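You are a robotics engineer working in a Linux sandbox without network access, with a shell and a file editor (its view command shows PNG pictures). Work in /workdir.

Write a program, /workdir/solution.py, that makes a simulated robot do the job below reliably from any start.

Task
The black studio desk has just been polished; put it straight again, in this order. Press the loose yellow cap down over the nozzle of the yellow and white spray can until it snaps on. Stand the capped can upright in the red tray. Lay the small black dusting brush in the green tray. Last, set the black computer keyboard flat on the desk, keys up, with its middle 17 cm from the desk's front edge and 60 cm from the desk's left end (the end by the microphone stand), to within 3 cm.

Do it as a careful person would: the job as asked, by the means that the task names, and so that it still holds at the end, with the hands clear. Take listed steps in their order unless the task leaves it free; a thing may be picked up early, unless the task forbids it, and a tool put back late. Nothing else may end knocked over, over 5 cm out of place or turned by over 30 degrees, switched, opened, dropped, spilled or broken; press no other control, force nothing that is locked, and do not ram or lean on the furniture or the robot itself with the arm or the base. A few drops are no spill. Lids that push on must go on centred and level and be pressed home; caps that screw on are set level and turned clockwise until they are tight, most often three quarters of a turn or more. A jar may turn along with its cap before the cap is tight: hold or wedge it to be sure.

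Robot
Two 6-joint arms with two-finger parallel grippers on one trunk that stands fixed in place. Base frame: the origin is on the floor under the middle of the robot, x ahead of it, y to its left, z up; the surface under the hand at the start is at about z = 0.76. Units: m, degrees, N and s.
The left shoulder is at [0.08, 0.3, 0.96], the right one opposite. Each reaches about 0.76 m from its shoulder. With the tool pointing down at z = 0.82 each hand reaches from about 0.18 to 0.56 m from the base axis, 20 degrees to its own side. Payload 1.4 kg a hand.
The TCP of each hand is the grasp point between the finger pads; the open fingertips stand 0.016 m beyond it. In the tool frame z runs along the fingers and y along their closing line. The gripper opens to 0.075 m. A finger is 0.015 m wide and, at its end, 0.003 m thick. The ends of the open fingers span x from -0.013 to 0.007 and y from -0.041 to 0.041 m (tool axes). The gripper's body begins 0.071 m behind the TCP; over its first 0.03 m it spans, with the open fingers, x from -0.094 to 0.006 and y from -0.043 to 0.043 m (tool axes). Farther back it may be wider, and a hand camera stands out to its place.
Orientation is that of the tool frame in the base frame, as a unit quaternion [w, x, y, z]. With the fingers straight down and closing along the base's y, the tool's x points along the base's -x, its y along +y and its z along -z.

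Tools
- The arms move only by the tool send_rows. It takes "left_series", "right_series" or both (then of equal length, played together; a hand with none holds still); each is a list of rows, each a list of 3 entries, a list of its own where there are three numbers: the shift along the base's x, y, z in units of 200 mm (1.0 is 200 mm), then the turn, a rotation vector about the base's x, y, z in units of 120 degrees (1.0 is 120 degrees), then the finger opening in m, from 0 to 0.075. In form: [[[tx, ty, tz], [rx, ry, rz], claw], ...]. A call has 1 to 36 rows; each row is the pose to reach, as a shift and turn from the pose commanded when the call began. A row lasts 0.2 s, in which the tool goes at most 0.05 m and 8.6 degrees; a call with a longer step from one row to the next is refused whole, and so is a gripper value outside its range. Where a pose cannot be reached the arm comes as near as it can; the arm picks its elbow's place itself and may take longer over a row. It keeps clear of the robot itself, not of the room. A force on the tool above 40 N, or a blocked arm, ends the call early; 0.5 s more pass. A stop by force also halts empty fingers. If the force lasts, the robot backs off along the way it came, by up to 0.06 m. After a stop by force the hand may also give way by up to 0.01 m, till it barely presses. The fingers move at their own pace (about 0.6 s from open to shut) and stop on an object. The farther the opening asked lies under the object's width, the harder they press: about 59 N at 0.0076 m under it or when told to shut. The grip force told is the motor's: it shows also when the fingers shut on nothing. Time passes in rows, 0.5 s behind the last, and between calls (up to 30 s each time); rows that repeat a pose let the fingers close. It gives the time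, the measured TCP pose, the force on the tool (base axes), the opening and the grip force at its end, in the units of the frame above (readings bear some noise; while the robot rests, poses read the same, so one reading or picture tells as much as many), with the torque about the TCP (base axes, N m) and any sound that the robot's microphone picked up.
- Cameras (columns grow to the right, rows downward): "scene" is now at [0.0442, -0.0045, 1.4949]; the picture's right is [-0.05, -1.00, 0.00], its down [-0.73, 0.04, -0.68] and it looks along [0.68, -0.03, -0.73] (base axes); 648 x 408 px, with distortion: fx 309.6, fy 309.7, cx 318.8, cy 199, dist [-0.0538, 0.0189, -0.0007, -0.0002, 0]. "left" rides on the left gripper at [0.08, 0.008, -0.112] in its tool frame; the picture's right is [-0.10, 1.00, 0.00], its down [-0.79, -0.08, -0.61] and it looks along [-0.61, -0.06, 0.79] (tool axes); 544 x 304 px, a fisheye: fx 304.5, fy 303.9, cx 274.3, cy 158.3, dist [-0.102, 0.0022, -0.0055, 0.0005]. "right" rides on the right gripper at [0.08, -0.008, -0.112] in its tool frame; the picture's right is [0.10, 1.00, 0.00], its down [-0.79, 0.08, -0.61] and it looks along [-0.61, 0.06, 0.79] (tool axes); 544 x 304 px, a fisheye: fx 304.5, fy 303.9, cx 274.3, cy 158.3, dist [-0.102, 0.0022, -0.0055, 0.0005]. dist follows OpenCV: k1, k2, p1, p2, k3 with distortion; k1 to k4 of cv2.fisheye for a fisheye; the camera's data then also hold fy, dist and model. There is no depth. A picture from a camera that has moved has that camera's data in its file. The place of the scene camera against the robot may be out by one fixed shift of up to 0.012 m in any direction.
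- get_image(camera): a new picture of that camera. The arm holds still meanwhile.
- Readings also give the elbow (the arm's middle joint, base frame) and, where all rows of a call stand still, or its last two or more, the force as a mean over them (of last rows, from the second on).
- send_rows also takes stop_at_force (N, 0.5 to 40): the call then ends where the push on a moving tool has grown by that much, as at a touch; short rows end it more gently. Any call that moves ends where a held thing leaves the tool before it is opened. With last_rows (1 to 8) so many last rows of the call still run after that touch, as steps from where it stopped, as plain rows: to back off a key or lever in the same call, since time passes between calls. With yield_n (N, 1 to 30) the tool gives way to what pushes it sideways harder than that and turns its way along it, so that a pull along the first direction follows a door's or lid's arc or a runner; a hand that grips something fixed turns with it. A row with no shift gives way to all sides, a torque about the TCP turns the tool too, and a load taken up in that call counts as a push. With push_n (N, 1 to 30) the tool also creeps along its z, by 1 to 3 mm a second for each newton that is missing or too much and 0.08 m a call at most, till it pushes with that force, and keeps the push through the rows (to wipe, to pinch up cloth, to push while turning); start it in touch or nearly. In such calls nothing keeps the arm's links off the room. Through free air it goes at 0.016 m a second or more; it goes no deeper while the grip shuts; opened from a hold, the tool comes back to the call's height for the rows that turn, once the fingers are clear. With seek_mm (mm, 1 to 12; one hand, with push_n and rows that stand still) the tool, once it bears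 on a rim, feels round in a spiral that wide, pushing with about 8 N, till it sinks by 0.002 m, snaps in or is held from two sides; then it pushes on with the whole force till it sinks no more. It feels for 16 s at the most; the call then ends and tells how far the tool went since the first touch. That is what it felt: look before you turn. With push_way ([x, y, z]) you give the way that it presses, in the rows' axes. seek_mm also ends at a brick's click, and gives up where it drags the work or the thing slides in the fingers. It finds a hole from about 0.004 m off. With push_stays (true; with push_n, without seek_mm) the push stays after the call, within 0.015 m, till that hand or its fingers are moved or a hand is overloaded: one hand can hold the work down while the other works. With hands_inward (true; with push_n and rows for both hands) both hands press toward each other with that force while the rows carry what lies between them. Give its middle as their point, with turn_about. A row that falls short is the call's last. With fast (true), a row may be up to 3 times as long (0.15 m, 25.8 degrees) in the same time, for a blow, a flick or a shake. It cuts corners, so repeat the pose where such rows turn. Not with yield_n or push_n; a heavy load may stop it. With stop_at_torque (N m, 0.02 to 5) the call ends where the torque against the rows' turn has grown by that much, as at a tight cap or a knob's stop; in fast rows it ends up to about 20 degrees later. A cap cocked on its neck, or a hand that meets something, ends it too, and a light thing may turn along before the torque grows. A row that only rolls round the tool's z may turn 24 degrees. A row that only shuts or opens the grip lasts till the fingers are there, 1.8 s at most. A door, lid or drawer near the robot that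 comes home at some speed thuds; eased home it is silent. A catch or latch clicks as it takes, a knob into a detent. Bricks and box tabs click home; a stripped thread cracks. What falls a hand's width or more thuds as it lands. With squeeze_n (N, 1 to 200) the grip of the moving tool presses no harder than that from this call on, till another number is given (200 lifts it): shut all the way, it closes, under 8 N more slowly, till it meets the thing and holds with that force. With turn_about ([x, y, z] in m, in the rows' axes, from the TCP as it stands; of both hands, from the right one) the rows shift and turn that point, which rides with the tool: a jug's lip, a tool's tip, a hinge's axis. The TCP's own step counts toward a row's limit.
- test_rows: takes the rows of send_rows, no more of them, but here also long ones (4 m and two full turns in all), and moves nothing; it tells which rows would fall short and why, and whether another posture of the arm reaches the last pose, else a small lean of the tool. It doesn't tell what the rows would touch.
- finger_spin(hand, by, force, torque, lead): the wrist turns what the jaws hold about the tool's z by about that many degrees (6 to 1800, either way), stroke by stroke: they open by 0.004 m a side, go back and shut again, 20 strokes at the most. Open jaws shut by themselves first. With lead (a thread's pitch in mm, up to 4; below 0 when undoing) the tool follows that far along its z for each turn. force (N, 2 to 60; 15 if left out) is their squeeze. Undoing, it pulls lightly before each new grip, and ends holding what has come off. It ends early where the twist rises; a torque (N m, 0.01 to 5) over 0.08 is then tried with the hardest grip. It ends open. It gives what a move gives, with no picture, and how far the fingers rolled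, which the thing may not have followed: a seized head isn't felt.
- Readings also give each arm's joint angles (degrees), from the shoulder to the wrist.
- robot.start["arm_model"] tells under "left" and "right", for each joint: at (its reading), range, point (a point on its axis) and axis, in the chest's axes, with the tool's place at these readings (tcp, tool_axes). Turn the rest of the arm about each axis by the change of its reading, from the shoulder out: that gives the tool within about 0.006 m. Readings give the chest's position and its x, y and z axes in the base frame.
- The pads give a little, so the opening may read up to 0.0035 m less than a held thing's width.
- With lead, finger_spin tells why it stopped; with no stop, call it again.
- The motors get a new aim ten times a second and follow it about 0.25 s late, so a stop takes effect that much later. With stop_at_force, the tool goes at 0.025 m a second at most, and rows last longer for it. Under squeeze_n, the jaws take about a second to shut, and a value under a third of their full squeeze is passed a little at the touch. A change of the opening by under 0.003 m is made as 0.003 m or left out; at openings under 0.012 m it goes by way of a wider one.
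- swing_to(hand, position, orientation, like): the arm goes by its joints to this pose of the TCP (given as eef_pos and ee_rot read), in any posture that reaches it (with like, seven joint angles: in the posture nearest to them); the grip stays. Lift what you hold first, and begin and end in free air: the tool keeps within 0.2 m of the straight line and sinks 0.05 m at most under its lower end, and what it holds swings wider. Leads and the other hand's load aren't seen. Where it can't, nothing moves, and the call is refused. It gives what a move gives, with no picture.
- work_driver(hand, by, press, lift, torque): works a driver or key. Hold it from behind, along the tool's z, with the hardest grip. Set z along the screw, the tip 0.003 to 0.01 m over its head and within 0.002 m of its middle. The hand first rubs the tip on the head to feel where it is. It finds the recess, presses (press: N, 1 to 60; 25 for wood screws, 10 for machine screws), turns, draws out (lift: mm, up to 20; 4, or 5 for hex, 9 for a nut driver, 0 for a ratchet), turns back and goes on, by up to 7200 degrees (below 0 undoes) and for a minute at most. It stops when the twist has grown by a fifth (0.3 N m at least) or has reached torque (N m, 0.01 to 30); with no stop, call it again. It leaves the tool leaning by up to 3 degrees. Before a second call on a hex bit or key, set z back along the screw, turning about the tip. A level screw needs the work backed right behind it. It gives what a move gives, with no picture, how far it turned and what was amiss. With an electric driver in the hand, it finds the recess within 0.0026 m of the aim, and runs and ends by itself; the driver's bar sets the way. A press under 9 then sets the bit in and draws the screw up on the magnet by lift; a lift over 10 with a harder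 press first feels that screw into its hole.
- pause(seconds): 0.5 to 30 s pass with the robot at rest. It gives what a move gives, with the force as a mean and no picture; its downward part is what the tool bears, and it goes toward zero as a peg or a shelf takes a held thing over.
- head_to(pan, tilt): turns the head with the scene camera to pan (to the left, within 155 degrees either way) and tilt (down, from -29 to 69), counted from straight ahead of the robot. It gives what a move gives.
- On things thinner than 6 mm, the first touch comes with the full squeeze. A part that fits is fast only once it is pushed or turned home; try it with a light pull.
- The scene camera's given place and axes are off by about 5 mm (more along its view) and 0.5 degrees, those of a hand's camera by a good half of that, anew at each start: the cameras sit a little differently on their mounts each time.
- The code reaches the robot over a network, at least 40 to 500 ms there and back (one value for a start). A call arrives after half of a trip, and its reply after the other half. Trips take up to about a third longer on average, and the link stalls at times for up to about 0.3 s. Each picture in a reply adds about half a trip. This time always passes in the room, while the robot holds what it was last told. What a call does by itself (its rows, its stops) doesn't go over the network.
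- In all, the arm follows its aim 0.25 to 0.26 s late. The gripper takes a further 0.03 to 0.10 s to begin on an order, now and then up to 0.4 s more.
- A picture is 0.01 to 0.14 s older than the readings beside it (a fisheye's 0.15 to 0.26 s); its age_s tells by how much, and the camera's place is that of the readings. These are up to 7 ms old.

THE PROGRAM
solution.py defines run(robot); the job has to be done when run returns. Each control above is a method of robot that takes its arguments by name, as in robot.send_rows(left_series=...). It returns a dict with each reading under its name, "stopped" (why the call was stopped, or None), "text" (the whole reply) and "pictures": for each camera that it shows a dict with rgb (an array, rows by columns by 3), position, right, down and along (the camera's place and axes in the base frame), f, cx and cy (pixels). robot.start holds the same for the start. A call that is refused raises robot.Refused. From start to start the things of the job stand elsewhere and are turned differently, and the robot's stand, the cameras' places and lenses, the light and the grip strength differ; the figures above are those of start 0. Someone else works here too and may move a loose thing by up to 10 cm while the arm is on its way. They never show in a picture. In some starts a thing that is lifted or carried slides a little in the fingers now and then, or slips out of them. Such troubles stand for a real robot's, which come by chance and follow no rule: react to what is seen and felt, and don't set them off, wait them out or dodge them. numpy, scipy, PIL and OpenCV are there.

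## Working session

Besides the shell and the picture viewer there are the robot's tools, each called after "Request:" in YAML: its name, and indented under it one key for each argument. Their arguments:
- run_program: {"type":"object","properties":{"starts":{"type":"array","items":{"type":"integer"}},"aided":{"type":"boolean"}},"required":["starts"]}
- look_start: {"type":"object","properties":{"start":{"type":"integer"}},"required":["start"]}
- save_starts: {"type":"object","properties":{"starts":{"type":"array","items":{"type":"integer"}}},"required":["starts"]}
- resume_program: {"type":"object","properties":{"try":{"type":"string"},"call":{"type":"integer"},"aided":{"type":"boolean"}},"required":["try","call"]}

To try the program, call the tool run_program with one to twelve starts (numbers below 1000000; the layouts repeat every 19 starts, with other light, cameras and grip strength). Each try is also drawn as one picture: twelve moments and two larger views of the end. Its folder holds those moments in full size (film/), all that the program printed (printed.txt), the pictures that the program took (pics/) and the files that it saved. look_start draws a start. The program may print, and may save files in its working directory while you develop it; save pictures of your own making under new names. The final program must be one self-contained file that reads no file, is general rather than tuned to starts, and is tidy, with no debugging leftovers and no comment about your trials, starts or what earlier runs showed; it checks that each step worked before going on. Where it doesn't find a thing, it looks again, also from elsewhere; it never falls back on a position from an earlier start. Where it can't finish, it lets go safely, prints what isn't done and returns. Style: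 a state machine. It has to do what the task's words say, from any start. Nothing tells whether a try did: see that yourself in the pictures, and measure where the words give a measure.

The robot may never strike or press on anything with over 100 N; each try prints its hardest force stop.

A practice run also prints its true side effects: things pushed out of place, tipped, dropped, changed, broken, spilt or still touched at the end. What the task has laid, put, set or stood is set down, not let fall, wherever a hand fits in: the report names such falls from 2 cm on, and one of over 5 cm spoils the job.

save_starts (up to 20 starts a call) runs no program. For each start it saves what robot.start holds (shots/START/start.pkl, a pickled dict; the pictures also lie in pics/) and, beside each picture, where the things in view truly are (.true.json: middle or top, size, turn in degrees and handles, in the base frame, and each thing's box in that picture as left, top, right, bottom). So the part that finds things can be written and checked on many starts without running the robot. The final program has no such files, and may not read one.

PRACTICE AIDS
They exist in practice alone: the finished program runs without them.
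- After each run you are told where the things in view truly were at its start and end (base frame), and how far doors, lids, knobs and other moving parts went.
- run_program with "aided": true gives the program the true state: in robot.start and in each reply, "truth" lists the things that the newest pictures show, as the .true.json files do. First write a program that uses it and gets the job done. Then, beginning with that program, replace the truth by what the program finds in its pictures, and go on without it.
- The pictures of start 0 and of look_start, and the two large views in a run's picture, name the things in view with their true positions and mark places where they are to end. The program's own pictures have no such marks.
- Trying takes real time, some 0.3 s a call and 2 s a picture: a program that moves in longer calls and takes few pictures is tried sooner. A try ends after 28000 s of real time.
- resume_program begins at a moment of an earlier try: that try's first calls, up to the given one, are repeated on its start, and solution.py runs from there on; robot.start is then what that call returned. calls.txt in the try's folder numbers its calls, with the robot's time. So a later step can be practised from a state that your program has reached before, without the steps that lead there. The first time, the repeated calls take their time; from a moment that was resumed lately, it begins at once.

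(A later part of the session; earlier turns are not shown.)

```bash
cd /workdir/dev && cat p6_room.py p7_arm.py
```

```text
# ---------------------------------------------------------------- what is known of the room

class Trouble(Exception):
    """A step did not go as it should."""


class Room:
    """The desk and the job's things, by name, where the pictures last showed them."""

    def __init__(self):
        self.things = {}
        self.shown = set()  # the things that the newest pictures showed

    def __getitem__(self, name):
        if name not in self.things:
            raise Trouble(f"the {name} is not to be seen")
        return self.things[name]

    def __contains__(self, name):
        return name in self.things

    def others(self, name):
        return [thing for key, thing in self.things.items() if key != name]

    def best_match(self, name, shape, views, middle, reach, yaws):
        """Searches the pictures, less the other things, for a shape that stands on the desk."""
        matches = []
        for view in views:
            mask = view.free.copy()
            for other in self.others(name):
                if not isinstance(other.shape, Tray):
                    for part in other.shape.parts:
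                        view.paint_hull(mask, other.pose.apply(part), 0, 1)
            matches.append(search(view, shape, mask, np.r_[middle[:2], DESK_Z], reach, yaws))
        return max(matches, key=lambda match: match.merit)

    def find(self, name, shape, views, middle, reach, turn_range=90.0):
        """Looks for a thing afresh; what is not found is forgotten."""
        self.things.pop(name, None)
        yaws = np.arange(-turn_range, turn_range, shape.yaw_step)
        match = self.best_match(name, shape, views, middle, reach, yaws)
        if match.merit >= shape.sure:
            self.things[name] = Thing(shape, match.pose)
        return name in self

    def match_in_place(self, name, view, steps=1, turns=0):
        thing = self[name]
        mask = sight_mask(view, thing, self.things.values())
        yaws = thing.pose.yaw + np.arange(-turns, turns + 1) * thing.shape.yaw_step
        return search(view, thing.shape, mask, thing.pose.p, steps * thing.shape.step, yaws)

    def line_up(self, view):
        """Brings a hand's picture of unknown error roughly onto the coloured things."""
        fit([view], [Thing(thing.shape, thing.pose) for thing in self.things.values() if thing.shape.edge_reach > 0.05],
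            (0.045, 0.032, 0.022, 0.015, 0.01, 0.006))

    def refine(self, views, held=None, loose=0.005):
        """Fits the cameras and the things to the pictures."""
        for name, thing in self.things.items():
            yaw = 0.0 if thing.shape.is_round else min(4.0, 0.3 / thing.shape.reach)
            thing.prior, thing.seen = thing.pose, {}
            thing.spread = spread(0.005, 0.005, 4.0, yaw) if name == held else spread(loose, 0.0, 0.0, yaw)
        fit(views, list(self.things.values()))

    def update(self, views, held=None, **how):
        """Refines what is known, and follows things that are no longer where they were."""
        before = {name: thing.pose for name, thing in self.things.items()}
        starts = [view.pose for view in views]
        self.refine(views, held=held, **how)
        gone = [name for name in self.check(views) if name not in (held, "desk")]
        if not gone:
            return
        for name, pose in before.items():
            self[name].pose = pose
        for view, pose in zip(views, starts):
            view.pose = pose
        for name in gone:
            shape = self[name].shape
            usable = [view for view in views if shape.for_hand_camera or not view.fisheye]
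            match = self.best_match(name, shape, usable, before[name].p, 0.125, np.arange(-90, 90, shape.yaw_step))
            if match.merit >= shape.sure:
                self[name].pose = match.pose
        self.refine(views, held=held, **how)
        self.check(views)

    def check(self, views):
        """Notes which things the pictures show, and returns those whose places they show empty."""
        self.shown, gone = set(), []
        for name, thing in self.things.items():
            matches = [self.match_in_place(name, view) for view in views if thing.in_sight(view) > 0.25]
            if any(m.in_sight > 0.45 and m.likeness >= thing.shape.sure - 0.05 for m in matches):
                self.shown.add(name)
            elif any(m.in_sight > 0.6 for m in matches):
                gone.append(name)
        return gone

    def clearance(self, points, ignore=()):
        """How far the points keep from the job's things and from the equipment on the desk."""
        nearest = min(zone.distance(self["desk"].pose.local(points)).min() for zone in EQUIPMENT)
        for name, thing in self.things.items():
            if name != "desk" and name not in ignore:
                nearest = min(nearest, thing.shape.distance(thing.pose.local(points)).min())
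        return float(nearest)


EQUIPMENT = [Shape(block((0.39, 0.9), (-2.0, 0.3), (0, 0.8))),  # in the desk's frame: the shelf,
             Shape(block((0.22, 0.9), (-2.0, -1.35), (0, 0.21))),  # the instruments on the right,
             Shape(block((-0.1, 0.9), (0.03, 0.5), (-0.7, 0.8)))]  # the microphone stand


# ---------------------------------------------------------------- the robot

STIFFNESS = np.array([80.0, 80.0, 80.0, 10.0, 10.0, 10.0])  # of the joints, N m per radian
FRICTION = np.array([0.15, 0.35, 0.25, 0.15, 0.12, 0.1])  # degrees by which the joints trail, as a first guess
MOST_DRIFT = np.array([1.5, 3.0, 3.0, 3.0, 2.0, 2.0])  # degrees that may be made up for in free air
OPEN = 0.075


class Link:
    """The robot's controls and its newest readings."""

    def __init__(self, robot):
        self.robot = robot
        self.readings = robot.start

    def call(self, control, **arguments):
        try:
            reply = getattr(self.robot, control)(**arguments)
        except self.robot.Refused as refusal:
            raise Trouble(f"{control} was refused: {refusal}") from refusal
        if "left_eef_pos" in reply:
            self.readings = reply
        return reply

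    def picture(self, camera):
        return self.call("get_image", camera=camera)["pictures"][camera]


class Arm:
    """One arm. Poses are true ones: `error` leads from the tool as read to the tool as seen.
    The joints are soft, so commands lead the wanted angles by `drift`, by the friction in each
    joint's `way`, and by what it takes to exert `force`."""

    def __init__(self, link, side):
        start = link.readings
        self.link, self.side = link, side
        self.kinematics = Kinematics(start["arm_model"][side], np.array(start["chest position"]))
        self.base = self.kinematics.points[0] * [1, 1, 0]
        self.mount = self.reading.inv() @ lens_pose(start["pictures"][side])
        self.error = Pose()
        self.command = self.aim = self.reading
        self.claw = OPEN
        self.drift, self.way, self.force = np.zeros(6), np.zeros(6), np.zeros(3)
        self.friction = FRICTION.copy()

    def read(self, name):
        return self.link.readings[f"{self.side}_{name}"]

    @property
    def reading(self):
        w, x, y, z = self.read("ee_rot")
        return Pose(self.read("eef_pos"), Rotation.from_quat([x, y, z, w]).as_matrix())

    @property
    def pose(self):
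        return self.reading @ self.error

    @property
    def joints(self):
        return np.array(self.read("joint angles"))[self.kinematics.keep]

    @property
    def width(self):
        return self.read("grip_width")

    def solve(self, pose, near=None):
        return self.kinematics.inverse(pose @ self.error.inv(), near)

    def slack(self, pose):
        return self.kinematics.slack(pose @ self.error.inv())

    def raised(self, pose, z, drawn_in=0.0):
        """The pose at no less than this height, drawn toward the arm's base till it is in reach."""
        pose, inward = pose.shifted(max(z - pose.p[2], 0.0) * UP), -level(self.bearing(pose.p))
        spare = max(np.hypot(*(pose.p - self.base)[:2]) - 0.26, 0.0)
        for shift in np.arange(min(drawn_in, spare), spare, 0.015):
            if self.slack(pose.shifted(shift * inward)) > 2:
                return pose.shifted(shift * inward)
        return pose.shifted(spare * inward)

    def polar(self, bearing, radius, z, pitch=0.0):
        return Pose(self.base + radius * level(bearing) + z * UP, tool_axes(bearing, pitch))

    def bearing(self, point):
        return heading(point - self.base)

    def sweep(self, start, goal, step=7.0):
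        """Poses on the way between two poses that is straight in the joints; None if there is none."""
        a, b = self.solve(start), self.solve(goal)
        if a is None or b is None:
            return None
        count = int(np.abs(b - a).max() / step) + 1
        return [self.kinematics.forward(q)[0] @ self.error for q in np.linspace(a, b, count + 1)[1:-1]] + [goal]

    def give(self, jacobian, force):
        """The angles by which the joints give while the tool exerts this force."""
        return np.degrees(jacobian[:3].T @ force / STIFFNESS)

    def commands(self, poses, force):
        """What to command so that the tool passes the poses while its force changes to `force`."""
        q, commands = self.joints, []
        for pose, exerted in zip(poses, np.linspace(self.force, force, len(poses) + 1)[1:]):
            wanted = self.solve(pose, q)
            if wanted is None:
                raise Trouble(f"the {self.side} arm cannot reach")
            self.way = np.where(np.abs(wanted - q) > 0.04, np.sign(wanted - q), self.way)
            q = wanted
            tool, _, jacobian = self.kinematics.forward(q)
            lead = self.drift + self.way * self.friction + self.give(jacobian, exerted)
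            commands.append((pose @ self.error.inv()).nudged(self.kinematics.forward(q + lead)[0].minus(tool)))
        return commands

    def rows(self, commands):
        return {self.side + "_series": [[(d[:3] / 0.2).tolist(), (np.degrees(d[3:]) / 120).tolist(), self.claw]
                                        for d in (command.minus(self.command) for command in commands)]}

    def can_follow(self, poses):
        """Asks the robot, which knows its own body, whether the poses are in reach."""
        poses = poses[::-(len(poses) // 36 + 1)][::-1]
        try:
            reply = self.link.call("test_rows", **self.rows([pose @ self.error.inv() for pose in poses]))
        except Trouble:
            return False
        return "fall short" not in reply["text"]

    def send(self, commands, **options):
        """Plays commands, in steps that a row can take, and returns the replies' text."""
        steps, text = [], ""
        for command in commands:
            steps += line(steps[-1] if steps else self.command, command, 0.048, 8.3)
        for first in range(0, len(steps), 36):
            batch = steps[first:first + 36]
            reply = self.link.call("send_rows", **self.rows(batch), **options)
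            self.command, text = batch[-1], text + reply["text"]
            if reply["stopped"] or "out of reach" in reply["text"]:
                self.command, self.aim, self.drift, self.force = self.reading, self.pose, np.zeros(6), np.zeros(3)
                raise Trouble(f"the {self.side} arm stopped: {reply['stopped'] or 'out of reach'}")
        return text

    def follow(self, poses, force=None, free=True):
        """Moves through the poses. In free air, what is missed at the end is made up for from then on."""
        force = self.force if force is None else np.array(force, float)
        way, joints = self.way, self.joints
        commands = self.commands(poses, force)
        self.aim, self.force = poses[-1], force
        text = self.send(commands + commands[-1:])
        if free:
            short = self.in_joints(self.missed)
            turned_back = (way * self.way < 0) & (np.abs(self.joints - joints).max() < 5)
            friction = np.clip(self.friction + 0.4 * short * self.way * turned_back, 0, 2.5 * FRICTION)
            self.drift = np.clip(self.drift + 0.9 * short - (friction - self.friction) * self.way, -MOST_DRIFT, MOST_DRIFT)
            self.friction = friction
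        return text

    @property
    def missed(self):
        return self.aim.minus(self.pose)

    def in_joints(self, delta):
        jacobian = self.kinematics.forward(self.joints)[2]
        return np.degrees(np.linalg.solve(jacobian.T @ jacobian + 1e-5 * np.eye(6), jacobian.T @ delta))

    def move(self, goal, step=0.025, **how):
        return self.follow(line(self.aim, goal, step), **how)

    def settle(self, goal, within=0.0015, step=0.02):
        """Moves to the goal in free air, and on until the readings show it there."""
        for _ in range(5):
            self.move(goal, step)
            if np.linalg.norm(self.missed * [1, 1, 1, 0.1, 0.1, 0.1]) < within:
                return
        if np.linalg.norm(self.missed[:3]) > 0.006:
            raise Trouble(f"the {self.side} hand is held up")

    def bear_on(self, way):
        """In touch with something: returns the force along `way` that would undo the present lag,
        and makes up for the part of the miss that this force does not explain."""
        jacobian = self.kinematics.forward(self.joints)[2]
        per_newton = jacobian @ np.radians(self.give(jacobian, way))
        lacking = (self.missed[:3] @ way) / (per_newton[:3] @ way)
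        self.drift = self.drift + 0.6 * self.in_joints(self.missed - lacking * per_newton)
        return lacking

    def grip(self, opening, rows=5, **options):
        self.claw = opening
        self.send([self.command] * rows, **options)

    def view(self, known=True):
        """A picture of the hand's camera, placed by what is known of the hand's error."""
        view = View(self.link.picture(self.side), self.mount)
        view.pose = view.told @ self.error
        view.prior = view.told @ Pose(0.7 * self.error.p, self.error.R)
        view.spread = spread(0.004, 0.004, 1.5, 1.5) if known else spread(0.006, 0.006, 4.0, 4.0)
        for solid in finger_solids(self.width) + [PALM]:
            view.paint_hull(view.free, view.pose.apply(solid), 0, 6)
        return view

    def learn(self, view):
        error = view.told.inv() @ view.pose
        self.aim, self.error = self.aim @ self.error.inv() @ error, error

    def solids(self):
        return ([self.pose.apply(solid) for solid in hand_solids(self.width)]
                + link_solids(self.kinematics.forward(self.joints)[1]))


class Head:
    """The scene camera. `error` leads from its pose as told to its pose as fitted."""

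    def __init__(self, link, arms):
        self.link, self.arms = link, arms
        self.error, self.direction = Pose(), None

    def view(self, direction):
        if direction != self.direction:
            self.link.call("head_to", pan=direction[0], tilt=direction[1])
            self.direction = direction
        view = View(self.link.picture("scene"))
        view.pose, view.spread = view.told @ self.error, spread(0.012, 0.008, 0.7, 0.6)
        for arm in self.arms:
            for solid in arm.solids():
                view.paint_hull(view.free, solid, 0, 3)
        return view

    def learn(self, view):
        self.error = view.told.inv() @ view.pose


def line(start, goal, step=0.025, turn_step=6.0):
    """Poses on the straight way from the start, which is left out, to the goal."""
    delta = goal.minus(start)
    count = int(max(np.linalg.norm(delta[:3]) / step, np.degrees(np.linalg.norm(delta[3:])) / turn_step)) + 1
    return [start.nudged(delta * k / count) for k in range(1, count + 1)]
```

```bash
cd /workdir/dev && cat p8_job.py x_log.py x_dbg.py build.sh show.sh lib.py
```

```text
# ---------------------------------------------------------------- the job

KEYBOARD_GOAL = np.array([0.17, -0.60, 0.0])  # in the desk's frame
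KEYBOARD_WITHIN = 0.018
TOWARD_TRAYS, TOWARD_CORNER = (-10, 55), (38, 52)  # the head's pan and tilt
CAP_SQUEEZE, BRUSH_SQUEEZE = 25, 25  # N
MOST_PRESS, MOST_PUSH = 32, 20  # N
CAN_WEIGHT = 3.0  # N, roughly
MOST_SETBACKS = 5  # in one state
SHAPES = {"can": Can(), "capped can": CappedCan(), "cap": Cap(), "brush": Brush(), "keyboard": Keyboard(),
          "red tray": Tray(0.092, 0.072, "red"), "green tray": Tray(0.112, 0.072, "green"), "desk": Desk()}

Stroke = collections.namedtuple("Stroke", "start way length slope")


class Job:
    """A state machine: each state is a method that does one step, checks it and names the next.
    A step that fails leads by way of `let_go` to `survey`, which sees what is left to do."""

    def __init__(self, robot):
        self.link = Link(robot)
        self.right, self.left = Arm(self.link, "right"), Arm(self.link, "left")
        self.head = Head(self.link, (self.right, self.left))
        self.room = Room()
        self.held = None  # the name of what the right hand holds,
        self.in_hand = self.taken_from = None  # its pose in the tool's frame, and where it was before
        self.snapped = self.hand_known = self.desk_felt = False
        self.visits = collections.Counter()
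        self.undone = ["cap not pressed on", "can not in the red tray", "brush not in the green tray",
                       "keyboard not in its place"]

    def run(self):
        state = "clear_view"
        while state != "end":
            self.visits[state] += 1
            if self.visits[state] > {"survey": 30, "let_go": 16}.get(state, 8):
                state = "give_up"
            try:
                state = getattr(self, state)()
            except Trouble as trouble:
                print(f"{state}: {trouble}")
                state = "end" if state == "give_up" else "let_go"
        print("Not done: " + "; ".join(self.undone) if self.undone else "The desk is put straight.")

    # ------------------------------------------------------------ looking

    def look(self):
        """Updates the room, the right hand's error and the pose of what it holds from new pictures."""
        arm = self.right
        scene, hand = self.head.view(TOWARD_TRAYS), arm.view(self.hand_known)
        if self.held:
            self.room[self.held].pose = hand.pose @ self.in_hand
        if not self.hand_known:
            self.room.line_up(hand)
        self.room.update([scene, hand], self.held, loose=0.005 if self.hand_known else 0.02)
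        if sum(thing.in_sight(hand) * thing.support(hand) for thing in self.room.things.values()) > 0.4:
            arm.learn(hand)
            self.head.learn(scene)
            self.hand_known = True
        if self.held:
            self.in_hand = hand.pose.inv() @ self.room[self.held].pose
        return [scene, hand]

    def see(self, *names):
        self.look()
        for name in names:
            if name not in self.room.shown:
                raise Trouble(f"the {name} is not where it should be")

    def find_desk(self):
        """Finds the desk's corner and the keyboard, and measures them in one picture."""
        room = self.room
        for direction in (TOWARD_CORNER, (48, 48), (28, 55)):
            view = self.head.view(direction)
            if not room.find("desk", SHAPES["desk"], [view], (0.32, 0.85), (0.17, 0.22), 4.0):
                continue
            found = room.find("keyboard", SHAPES["keyboard"], [view], room["desk"].pose.apply([0.17, -0.55, 0]),
                              (0.18, 0.3), 50.0)
            room.refine([view], loose=0.02)
            self.head.learn(view)
            if found:
                return

    def find_things(self, views):
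        """Searches for the small things that are not yet known; returns whether all are."""
        room = self.room
        area = room["desk"].pose.apply([0.18, -1.03, 0]), (0.165, 0.32)
        if "can" not in room:
            room.find("can", SHAPES["capped can"], views, *area)
            if "can" not in room or self.cap_likeness(views) < 0.8:
                room.find("can", SHAPES["can"], views, *area)
        wanted = ["red tray", "green tray", "brush"]
        for name in wanted if self.cap_is_on() else ["cap"] + wanted:
            if name not in room:
                room.find(name, SHAPES[name], views, *area)
        return all(name in room for name in wanted + ["can"]) and ("cap" in room or self.cap_is_on())

    def cap_likeness(self, views):
        top = self.room["can"].pose.p + Can.seat * UP
        return max(search(view, SHAPES["cap"], view.free, top, 0.009, []).merit for view in views)

    def cap_is_on(self):
        return "can" in self.room and isinstance(self.room["can"].shape, CappedCan)

    def spare_in(self, tray, name):
        """How far a thing keeps inside a tray's walls; negative if it is not inside."""
        if tray not in self.room or name not in self.room:
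            return -1.0
        tray, thing = self.room[tray], self.room[name]
        solid = thing.shape.solid
        return tray.shape.spare(tray.pose.local(thing.pose.apply(solid[solid[:, 2] < 0.01])))

    def keyboard_off(self):
        """The way from the keyboard's middle to its place."""
        return (self.room["desk"].pose.apply(KEYBOARD_GOAL) - self.room["keyboard"].pose.p) * [1, 1, 0]

    # ------------------------------------------------------------ planning and moving

    def clearance(self, arm, pose, ignore=(), opening=None):
        """How far the hand, and what it holds, keep from other things at this pose."""
        points = hand_skin(max(arm.claw, round(arm.width, 2)) if opening is None else opening)
        if self.held and arm is self.right:
            points, ignore = np.vstack([points, self.in_hand.apply(self.room[self.held].shape.skin)]), (self.held, *ignore)
        points = pose.apply(points)
        return min(self.room.clearance(points, ignore), points[:, 2].min() - DESK_Z + 0.01)

    def route(self, arm, goal, margin=0.02):
        """A way from the hand's aim to the goal that keeps clear of everything, or None."""
        start, level_only = arm.aim, self.held and arm is self.right
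        ends = [(pose.p, self.clearance(arm, pose)) for pose in (start, goal)]
        higher = max(start.p[2], goal.p[2])
        for z, drawn_in in ((0, 0), (higher, 0), (higher, 0.08), (0.9, 0), (0.9, 0.1), (1.03, 0), (1.03, 0.1), (1.05, 0.3)):
            a, b = (arm.raised(pose, z, drawn_in) if z else pose for pose in (start, goal))
            across = line(a, b, 0.03) if level_only else arm.sweep(a, b)
            if across is None:
                continue
            path = [pose for leg, far in ((line(start, a, 0.03), a is not start), (across, True), (line(b, goal, 0.03), b is not goal))
                    if far for pose in leg]
            if all(self.clearance(arm, pose) > min(margin, *(c + 0.2 * np.linalg.norm(pose.p - p) for p, c in ends)) - 0.002
                   and arm.slack(pose) > 0 for pose in path):
                return path
        return None

    def go_to_best(self, arm, options, what):
        """Options are (cost, poses). Travels to the first pose of the cheapest one that can be
        reached and followed, and returns that option."""
        for option in sorted(options, key=lambda option: option[0])[:12]:
            path = self.route(arm, option[1][0])
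            if path and arm.can_follow(path + option[1][1:]):
                arm.follow(path)
                return option
        raise Trouble(f"no clear way to {what}")

    def park(self, arm):
        goal = arm.polar(-30, 0.3, 0.97) if arm is self.right else arm.polar(90, 0.26, 0.97)
        if np.linalg.norm(goal.p - arm.pose.p) > 0.03:
            path = self.route(arm, goal) if "desk" in self.room else None
            if path is None:
                above = arm.raised(arm.aim, 1.0, 0.06)
                path = line(arm.aim, above) + (arm.sweep(above, goal) or line(above, goal))
            arm.follow(path)

    def carrying(self, p, yaw):
        """The tool's pose that puts the held thing, level, at this place."""
        return Pose(p, about_z(yaw)) @ self.in_hand.inv()

    def close_on(self, name, squeeze, width):
        """Shuts the right hand on a thing, which then lies midway between the fingers."""
        arm = self.right
        arm.grip(0.0, 7, squeeze_n=squeeze)
        if abs(arm.width - width) > 0.007:
            raise Trouble(f"the fingers did not shut on the {name}")
        thing, tool = self.room[name], arm.pose
        facing = heading(np.cross(tool.R[:, 1], UP))
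        self.in_hand = tool.inv() @ Pose(thing.pose.p, about_z(facing))
        self.in_hand.p[1] -= self.in_hand.apply((thing.shape.high[2] - 0.015) * UP)[1]
        self.held, self.taken_from, self.held_width = name, Pose(thing.pose.p, about_z(facing)), arm.width

    def holds(self):
        return self.held is not None and abs(self.right.width - self.held_width) < 0.008

    def check_hold(self):
        if not self.holds():
            raise Trouble(f"the {self.held} has slipped out")
        self.see(self.held)

    def set_down(self, place):
        """Lowers the held thing till the place bears it; returns how far above the place it stays."""
        arm, goal = self.right, self.carrying(place.p, place.yaw)
        arm.move(goal.shifted(0.004 * UP), 0.008, free=False)
        arm.move(goal.shifted(-0.009 * UP), 0.005, force=(0, 0, 0), free=False)
        return arm.pose.p[2] - goal.p[2]

    def release(self, opening=OPEN):
        """Opens the right hand and draws it off along its fingers."""
        arm = self.right
        if self.held:
            rest = arm.pose @ self.in_hand
            self.room[self.held].pose = Pose(rest.p, about_z(rest.yaw))
        self.held = None
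        arm.move(arm.pose, force=(0, 0, 0), free=False)
        arm.grip(opening, 4)
        away = arm.aim @ Pose([0, 0, -0.06])
        arm.move(away if arm.slack(away) > 0 else arm.raised(arm.aim, arm.aim.p[2] + 0.05), 0.015)

    # ------------------------------------------------------------ states

    def clear_view(self):
        for arm in (self.right, self.left):
            arm.move(arm.polar(0, 0.3, 0.96))
        return "survey"

    def survey(self):
        """With the arms aside, finds everything afresh and picks the first step that is left."""
        room, arm = self.room, self.right
        self.park(self.right)
        self.park(self.left)
        room.things = {}
        self.find_desk()
        view = self.head.view(TOWARD_TRAYS)
        complete = self.find_things([view])
        room.refine([view], loose=0.02)
        for bearing in (28, 5, 48):
            if complete and self.hand_known:
                break
            arm.grip(OPEN, 1)
            self.go_to_best(arm, [(0, [arm.polar(bearing, 0.28, 1.02, 12)])], "a look at the desk")
            complete = self.find_things(self.look())
        self.snapped = self.snapped and (self.cap_is_on() or "can" not in room)
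        steps = [("take_cap", "cap not pressed on", self.snapped),
                 ("take_can", "can not in the red tray", self.spare_in("red tray", "can") > -0.004),
                 ("take_brush", "brush not in the green tray", self.spare_in("green tray", "brush") > -0.005),
                 ("shift_keyboard", "keyboard not in its place",
                  "keyboard" in room and np.linalg.norm(self.keyboard_off()) < KEYBOARD_WITHIN)]
        self.undone = [text for _, text, done in steps if not done]
        return next((state for state, _, done in steps if not done), "finish")

    def round_grasps(self, name):
        """Ways to take the cap, on the desk or on the can, that also reach where it has to go."""
        arm, thing = self.right, self.room[name]
        point = thing.pose.p + (thing.shape.high[2] - 0.022) * UP
        later = [self.room["red tray"].pose.p + 0.25 * UP, self.room["can"].pose.p + 0.245 * UP]
        options = []
        for pitch in (20, 25, 30, 35, 40, 45, 50):
            slack = min(arm.slack(Pose(p, tool_axes(arm.bearing(p), pitch))) for p in later)
            for off in range(-70, 71, 10) if slack > 2 else ():
                grasp = Pose(point, tool_axes(arm.bearing(point) + off, pitch))
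                poses = [grasp @ Pose([0, 0, -back]) for back in (0.065, 0.03, 0.0)] + [grasp.shifted(0.05 * UP)]
                room = min(self.clearance(arm, pose, (name,), OPEN) for pose in poses)
                if room > 0.004 and min(arm.slack(pose) for pose in poses[::2]) > 4:
                    options.append((pitch + 0.15 * abs(off) + 2 * max(8 - slack, 0) + 1500 * max(0.025 - room, 0), poses))
        return options

    def approach(self, name, poses):
        """From the first of the poses, brings the open hand to the third, following the thing as
        the hand's camera shows it. Returns False if it is not about where it was planned for."""
        arm, planned = self.right, self.room[name].pose
        for pose in poses[1:3]:
            self.see(name)
            now = self.room[name].pose
            turned = 0.0 if self.room[name].shape.is_round else wrap(now.yaw - planned.yaw, 180)
            if np.linalg.norm(now.p - planned.p) > 0.015 or abs(turned) > 10:
                return False
            goal = Pose(now.p, about_z(turned)) @ pose.shifted(-planned.p)
            aside = goal @ Pose([0, 0, goal.local(arm.aim.p)[2]])
            if np.linalg.norm(aside.p - arm.pose.p) > 0.004:
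                arm.move(aside)
            arm.settle(goal, 0.0025, 0.012)
        self.look()
        return np.linalg.norm(self.room[name].pose.p - now.p) < 0.006

    def take_round(self, name):
        arm = self.right
        arm.claw = OPEN
        _, poses = self.go_to_best(arm, self.round_grasps(name), f"the {name}")
        if not self.approach(name, poses):
            arm.move(poses[0])
            return False
        self.close_on(name, CAP_SQUEEZE, 2 * Cap.radius)
        return True

    def take_cap(self):
        room = self.room
        if self.cap_is_on():
            place = room["can"].pose
            room.things.update(can=Thing(SHAPES["can"], place), cap=Thing(SHAPES["cap"], place.shifted(Can.seat * UP)))
        if not self.take_round("cap"):
            return "take_cap"
        self.right.move(self.right.aim.shifted(0.045 * UP), 0.015)
        self.check_hold()
        return "bring_cap"

    def over_can(self, height, yaw):
        return self.carrying(self.room["can"].pose.p + height * UP, yaw)

    def bring_cap(self):
        """Brings the cap over the can and lowers it, centred and level, onto the can's shoulder."""
        arm, room, hover = self.right, self.room, Can.height + 0.014
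        planned, options = room["can"].pose.p, []
        for off in range(-30, 31, 10):
            yaw = arm.bearing(planned) + off
            poses = [self.over_can(height, yaw) for height in (hover, Can.seat)]
< truncated lines 305-382 >
...4):
            self.check_hold()
            goal = place(Tray.height + 0.009)
            if np.linalg.norm(goal.p[:2] - planned.p[:2]) > 0.025:
                return self.put_in(tray, yaws, opening)
            if np.hypot(*(room[name].pose.p - goal.p)[:2]) < 0.002 and room[name].pose.tilt < 3:
                break
            arm.settle(self.carrying(goal.p, goal.yaw))
        goal = place(0.014)
        arm.settle(self.carrying(goal.p, goal.yaw), 0.002, 0.008)
        self.check_hold()
        if self.set_down(place(Tray.floor)) > 0.007:
            raise Trouble(f"the {name} does not go down into the {tray}")
        self.release(opening)
        return "survey"

    def brush_grasps(self):
        arm, brush, tray = self.right, self.room["brush"].pose, self.room["green tray"].pose
        options = []
        for pitch in (0, 10, 20, 30, 40):
            if arm.slack(Pose(tray.p + 0.08 * UP, tool_axes(wrap(tray.yaw, 180), pitch))) < 3:
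                continue
            for yaw, roll, along in itertools.product((brush.yaw, brush.yaw + 180), (0, -12, 12), (0, -0.015)):
                grasp = Pose(brush.p + (Brush.height - 0.007) * UP + along * level(yaw),
                             turn(np.radians(roll) * level(yaw)) @ tool_axes(yaw, pitch))
                poses = [grasp @ Pose(back) for back in ([0.025, 0, -0.055], [0, 0, -0.03], [0, 0, 0])] + [grasp.shifted(0.05 * UP)]
                room = min(self.clearance(arm, pose, ("brush",), 0.055) for pose in poses)
                if room > 0.004 and min(arm.slack(pose) for pose in poses[::2]) > 4:
                    options.append((0.4 * abs(pitch - 10) + abs(roll) - 400 * along + 1500 * max(0.022 - room, 0)
                                    + 0.05 * abs(wrap(yaw - arm.bearing(brush.p))), poses))
        return options

    def take_brush(self):
        arm = self.right
        arm.grip(0.055, 3)
        _, poses = self.go_to_best(arm, self.brush_grasps(), "the brush")
        if not self.approach("brush", poses):
            arm.move(poses[0])
            return "take_brush"
        self.close_on("brush", BRUSH_SQUEEZE, Brush.width)
        arm.move(arm.aim.shifted(0.045 * UP), 0.015)
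        self.check_hold()
        return "lay_brush"

    def lay_brush(self):
        return self.put_in("green tray", [wrap(self.room["green tray"].pose.yaw, 180)], 0.045)

    def strokes(self, side, length):
        """Ways for the shut left fingertips to push the keyboard along `side` of its own frame."""
        arm, keyboard = self.left, self.room["keyboard"]
        way, across = keyboard.pose.R @ side, keyboard.pose.R @ np.cross(UP, side)
        half, breadth = abs(keyboard.shape.high @ side), abs(keyboard.shape.high @ np.cross(UP, side))
        askew = np.radians(wrap(keyboard.pose.yaw - self.room["desk"].pose.yaw, 180))
        points, options, aims = hand_skin(0.0), [], []
        for facing, back, lean in itertools.product(range(0, 360, 30), (25, 15, 6, -4, -14), range(-40, 41, 10)):
            axes = turn(np.radians(lean) * way) @ turn(-np.radians(back) * across) @ tool_axes(heading(way) + facing)
            ahead, height = points @ axes.T @ way, points @ axes[2]
            tip, ahead = height.min(), ahead
            height = height - tip
            front = ahead[height < 0.004].max()
            overhang = np.degrees(np.arctan2(ahead - front, height)[(height > 0.004) & (height < 0.04)].max())
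            if overhang < 22 and (points @ axes[2])[points[:, 2] < -0.06].min() - tip > 0.035:
                aims.append((max(overhang + 5, 0) + 0.1 * abs(lean) + 0.1 * abs(back), axes, front, tip, overhang))
        for offset in np.array([0, -0.15, 0.15, -0.35, 0.35, -0.65, 0.65]) * breadth:
            rate = -offset / (0.04 + half ** 2 + offset ** 2)
            run = length if abs(askew + rate * length) < 0.2 or not offset else max(np.sign(rate) * 0.2 - askew, 0, key=abs) / rate
            for cost, axes, front, tip, overhang in sorted(aims, key=lambda aim: aim[0]) if run > 0.3 * length else ():
                start = Pose(keyboard.pose.p - (half + front + 0.02) * way + offset * across + (0.004 - tip) * UP, axes)
                poses = [start.shifted(0.06 * UP), start, start.shifted((run + 0.045) * way)]
                if all(arm.slack(pose) > 4 for pose in poses) and min(self.clearance(arm, p, ("keyboard",), 0.0) for p in poses) > 0.008:
                    options.append((cost + 2 * abs(np.degrees(askew + rate * run)) + 20 * (1 - run / length), poses,
                                    Stroke(start, way, run, 0.25 if overhang > 3 else 0.08)))
                    if sum(abs((option[2].start.p - start.p) @ across) < 0.004 for option in options) >= 3:
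                        break
        return options

    def reach_keyboard(self, side, length):
        """Brings the left fingertips down beside the keyboard; returns the stroke, or None if
        the keyboard is no longer where it was."""
        arm, room = self.left, self.room
        planned = room["keyboard"].pose
        *_, stroke = self.go_to_best(arm, self.strokes(side, length), "the keyboard")
        arm.settle(stroke.start.shifted(0.045 * UP), 0.004)
        room.update([self.head.view(TOWARD_CORNER)])
        if np.linalg.norm(room["keyboard"].pose.apply(Keyboard.length / 2 * side) - planned.apply(Keyboard.length / 2 * side)) > 0.01:
            return None
        if room["desk"].pose.local(stroke.start.p)[0] > 0.02:
            arm.settle(stroke.start.shifted(0.008 * UP), 0.003, 0.012)
            arm.move(stroke.start.shifted(-0.016 * UP), 0.005, free=False)
            too_high = arm.pose.p[2] - (stroke.start.p[2] - 0.004)
            if abs(too_high) > 0.01:
                raise Trouble("the fingertips did not come down on the desk")
            arm.error = arm.reading.inv() @ arm.pose.shifted(-too_high * UP)
            arm.aim, self.desk_felt = arm.pose, True
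        return stroke

    def shift_keyboard(self):
        """One straight push, along the keyboard's length or across it."""
        arm = self.left
        off = self.keyboard_off() @ self.room["keyboard"].pose.R
        axis = 0 if abs(off[1]) < 0.011 or (off[0] < -0.011 and self.visits["shift_keyboard"] % 2) else 1
        side = np.sign(off[axis]) * np.eye(3)[axis]
        arm.grip(0.0, 3, squeeze_n=20)
        stroke = self.reach_keyboard(side, abs(off[axis]))
        if stroke is None:
            return "survey"
        arm.settle(stroke.start, 0.0015, 0.012)
        self.push(stroke)
        return "survey"

    def push(self, stroke):
        arm, (start, way, length, slope) = self.left, stroke
        pushing, drift = unit(way - slope * UP), arm.drift
        force, touched, gone = 0.0, None, 0.0
        try:
            for _ in range(45):
                gone = (arm.pose.p - start.p) @ way
                left = length - (gone - touched) if touched is not None else 1.0
                if left < 0.004:
                    return
                if force > MOST_PUSH or arm.missed[2] < -0.0045 or (touched is None and gone > 0.045):
                    raise Trouble("the fingertips do not push the keyboard as they should")
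                arm.move(start.shifted((gone + min(0.014, 0.004 + 0.6 * left)) * way), 0.007, force=force * pushing, free=False)
                force = max(force + 0.7 * arm.bear_on(pushing), 0.0)
                if touched is None and force > 2.2:
                    touched = (arm.pose.p - start.p) @ way
        finally:
            arm.drift, arm.force, arm.aim = drift, np.zeros(3), start.shifted(gone * way)
            back = arm.aim.shifted(-0.018 * way + 0.004 * UP)
            arm.follow(line(arm.aim, back, 0.012) + line(back, back.shifted(0.05 * UP)))

    def let_go(self):
        """Sets down what the right hand still holds where it came from, and draws the hand off."""
        arm = self.right
        if self.holds():
            place = self.taken_from
            if self.held == "cap" and "can" in self.room and np.linalg.norm(
                    (arm.pose @ self.in_hand).p - self.room["can"].pose.p - Can.seat * UP) < 0.02:
                place = Pose(self.room["can"].pose.p + Can.seat * UP, about_z((arm.pose @ self.in_hand).yaw))
            elif np.linalg.norm((arm.pose @ self.in_hand).p[:2] - place.p[:2]) > 0.01:
                self.go_to_best(arm, [(0, [self.carrying(place.p + 0.045 * UP, place.yaw)])], "where it was")
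            self.set_down(place)
            self.release()
        elif self.held or arm.claw < 0.04:
            self.held = None
            self.release()
        return "survey"

    def finish(self):
        self.park(self.right)
        return "end"

    def give_up(self):
        self.let_go()
        self.park(self.right)
        self.park(self.left)
        return "end"


def run(robot):
    Job(robot).run()


import pickle as _pk
np.set_printoptions(precision=4, suppress=True, linewidth=200)
def pr(d): return np.r_[d[:3]*1000,np.degrees(d[3:])].round(1)
LOG=[]
_call=Link.call
def _logged(self,control,**kw):
    if not LOG: LOG.append(('start',self.robot.start))
    r=_call(self,control,**kw); LOG.append((control,r)); return r
Link.call=_logged
_follow=Arm.follow
def _f(self,poses,force=None,free=True):
    try: return _follow(self,poses,force,free)
    finally:
        r=LOG[-1][1]
        extra=[l for l in r['text'].split('\n') if not l.startswith(('left_','right_','chest','head','time_s')) and 'joints allow' not in l]
        print(' ',len(LOG)-1,self.side[0],(self.pose.p*1000).round().astype(int),'miss',pr(self.missed),*(['F',self.force.round(1)] if self.force.any() else []),'w%.1f'%(self.width*1000),*extra)
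Arm.follow=_f
def truth(name):
    for _,r in reversed(LOG):
        for th in r.get('truth') or []:
            if th['name']==name and 'centre' in th: return th
def save(): _pk.dump(LOG,open('log.pkl','wb'))
_look=Job.look
def _tp(name):
    t=truth({'cap':'lid','can':'furniture polish can','brush':'dusting brush','keyboard':'computer keyboard'}.get(name,'?'))
    return t
STATE=[]
def _dump(self,views,tag):
    STATE.append((len(LOG)-1,tag,[(v.pose.p,v.pose.R) for v in views],{n:(type(t.shape).__name__,t.pose.p,t.pose.R) for n,t in self.room.things.items()}))
def _lk(self):
    views=_look(self); room=self.room; out=''
    for n,t in room.things.items():
        if n in('desk','keyboard'): continue
        out+=f" {n[:5]}{'' if n in room.shown else '?'} {(t.pose.p*1000).round().astype(int)} {t.support(views[0]):.1f}/{t.support(views[1]):.1f}"+(f" tilt {t.pose.tilt:.1f}" if n==self.held else '')
    print('   L',len(LOG)-1,'err',pr(self.right.error.minus(Pose())),out,'inhand '+str((self.in_hand.p*1000).round(1)) if self.held else '')
    _dump(self,views,'look'); return views
Job.look=_lk
def _wrap(name):
    f=getattr(Job,name)
    def g(self):
        print('==',name,len(LOG)); r=f(self)
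        if name=='survey':
            print('   S',{n:(*(t.pose.p[:2]*1000).round().astype(int).tolist(),round(t.pose.yaw)) for n,t in self.room.things.items()},'off',self.keyboard_off()[:2] if 'keyboard' in self.room else None,'spare %.4f %.4f'%(self.spare_in('red tray','can'),self.spare_in('green tray','brush')))
        return r
    setattr(Job,name,g)
for _n in 'survey take_cap bring_cap press_cap take_can stand_can take_brush lay_brush shift_keyboard let_go finish give_up'.split(): _wrap(_n)
def run(robot):
    try: Job(robot).run()
    finally:
        save(); _pk.dump(STATE,open('state.pkl','wb'))
        print('.'*1600)
#!/bin/bash
cd /workdir/dev; cat p1_geom.py p2_vision.py p3_shapes.py p4_find.py p5_body.py p6_room.py p7_arm.py "$@" > ../solution.py; python -m py_compile ../solution.py
#!/bin/bash
# show.sh START [grep pattern] : newest run of that start
d=$(ls -d /workdir/runs/*_start$1 | tail -1); echo $d
sed 's/  */ /g; s/\[ /[/g; s/ \]/]/g; s/\. / /g; s/\.\]/]/g' $d/printed.txt | grep -v '^\.\.\.\.' | grep -E "${2:-.}" | cut -c1-${3:-260}
import pickle, json, glob, os, sys
for f in ('p1_geom.py','p2_vision.py','p3_shapes.py','p4_find.py','p5_body.py','p6_room.py'):
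    f=os.path.join('/workdir/dev',f)
    if os.path.exists(f): exec(compile(open(f).read(),f,'exec'))
from mont import mont
np.set_printoptions(precision=4, suppress=True, linewidth=200)
def tool_of(r,h):
    w,x,y,z=r[h+'_ee_rot']; return Pose(r[h+'_eef_pos'],Rotation.from_quat([x,y,z,w]).as_matrix())
def load_views(path):
    L=pickle.load(open(path,'rb')); out={}; last=None
    for i,(t,r) in enumerate(L):
        if 'left_eef_pos' in r: last=r
        for c,p in (r.get('pictures') or {}).items():
            v=View(p,Pose() if c=='scene' else tool_of(L[0][1],c).inv()@lens_pose(L[0][1]['pictures'][c])); v.name=c; v.reading=last; v.tag=t; v.truth=r.get('truth')
            out[(i,c) if i==0 else i]=v
    return out,L
def draw(view,things,S=2,crop=None,gamma=.7,mask=False):
    im=cv2.resize((255*(view.rgb/255)**gamma).astype(np.uint8),None,fx=S,fy=S,interpolation=cv2.INTER_CUBIC)
    if mask:
        cs,_=cv2.findContours(cv2.resize((view.free<.5).astype(np.uint8),None,fx=S,fy=S,interpolation=cv2.INTER_NEAREST),cv2.RETR_LIST,cv2.CHAIN_APPROX_NONE)
        cv2.drawContours(im,cs,-1,(255,0,255),1)
    for th in things:
        m=sight_mask(view,th,things)
        for e in th.shape.edges(th.pose.local(view.lens.p)):
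            if not len(e.points): continue
            w,px,n,off,st,vis=match_edge(view,th.pose,e,m,2)
            for p,o,s,v in zip(px,off,st,vis):
                col=(90,90,255) if not v else (0,255,255) if s>0 and abs(o)<1.25 else (255,0,0)
                q=((p+.5)*S-.5)
                if np.abs(q).max()<1e4: cv2.circle(im,tuple(int(a) for a in (q*16).round()),14,col,-1,cv2.LINE_AA,4)
    if crop: im=im[int(crop[1]*S):int(crop[3]*S),int(crop[0]*S):int(crop[2]*S)]
    return im
def pr(d): return np.r_[d[:3]*1000,np.degrees(d[3:])].round(1)
def mask_hand(v):
    for s in finger_solids(v.reading[v.name+'_grip_width'])+[PALM]:
        v.paint_hull(v.free,v.pose.apply(s),0,5)
def tr(T,n):
    c=[t for t in T if t['name']==n and 'centre' in t]
    return c[0] if c else None
def true_things(T):
    out={}
    d=tr(T,'studio desk')
    if d:
        fx,ly=d['centre'][0]-.41,d['centre'][1]+1.4275
        out['corner']=on_desk(fx,ly); out['red']=on_desk(fx+.23,ly-1.035,-90); out['green']=on_desk(fx+.18,ly-1.155,0)
    for k,n in dict(can='furniture polish can',brush='dusting brush',keyboard='computer keyboard',cap='lid').items():
        t=tr(T,n)
        if t: out[k]=on_desk(*t['centre'][:2],t.get('yaw',0))
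    return out
def mask_robot(v,L):
    st=L[0][1]
    if v.name!='scene': return mask_hand(v)
    for s in ('left','right'):
        K=Kinematics(st['arm_model'][s],np.array(st['chest position']))
        for x in [tool_of(v.reading,s).apply(x) for x in hand_solids(v.reading[s+'_grip_width'])]+link_solids(K.forward(np.array(v.reading[s+'_joint angles'])[K.keep])[1]):
            v.paint_hull(v.free,x,0,3)
```

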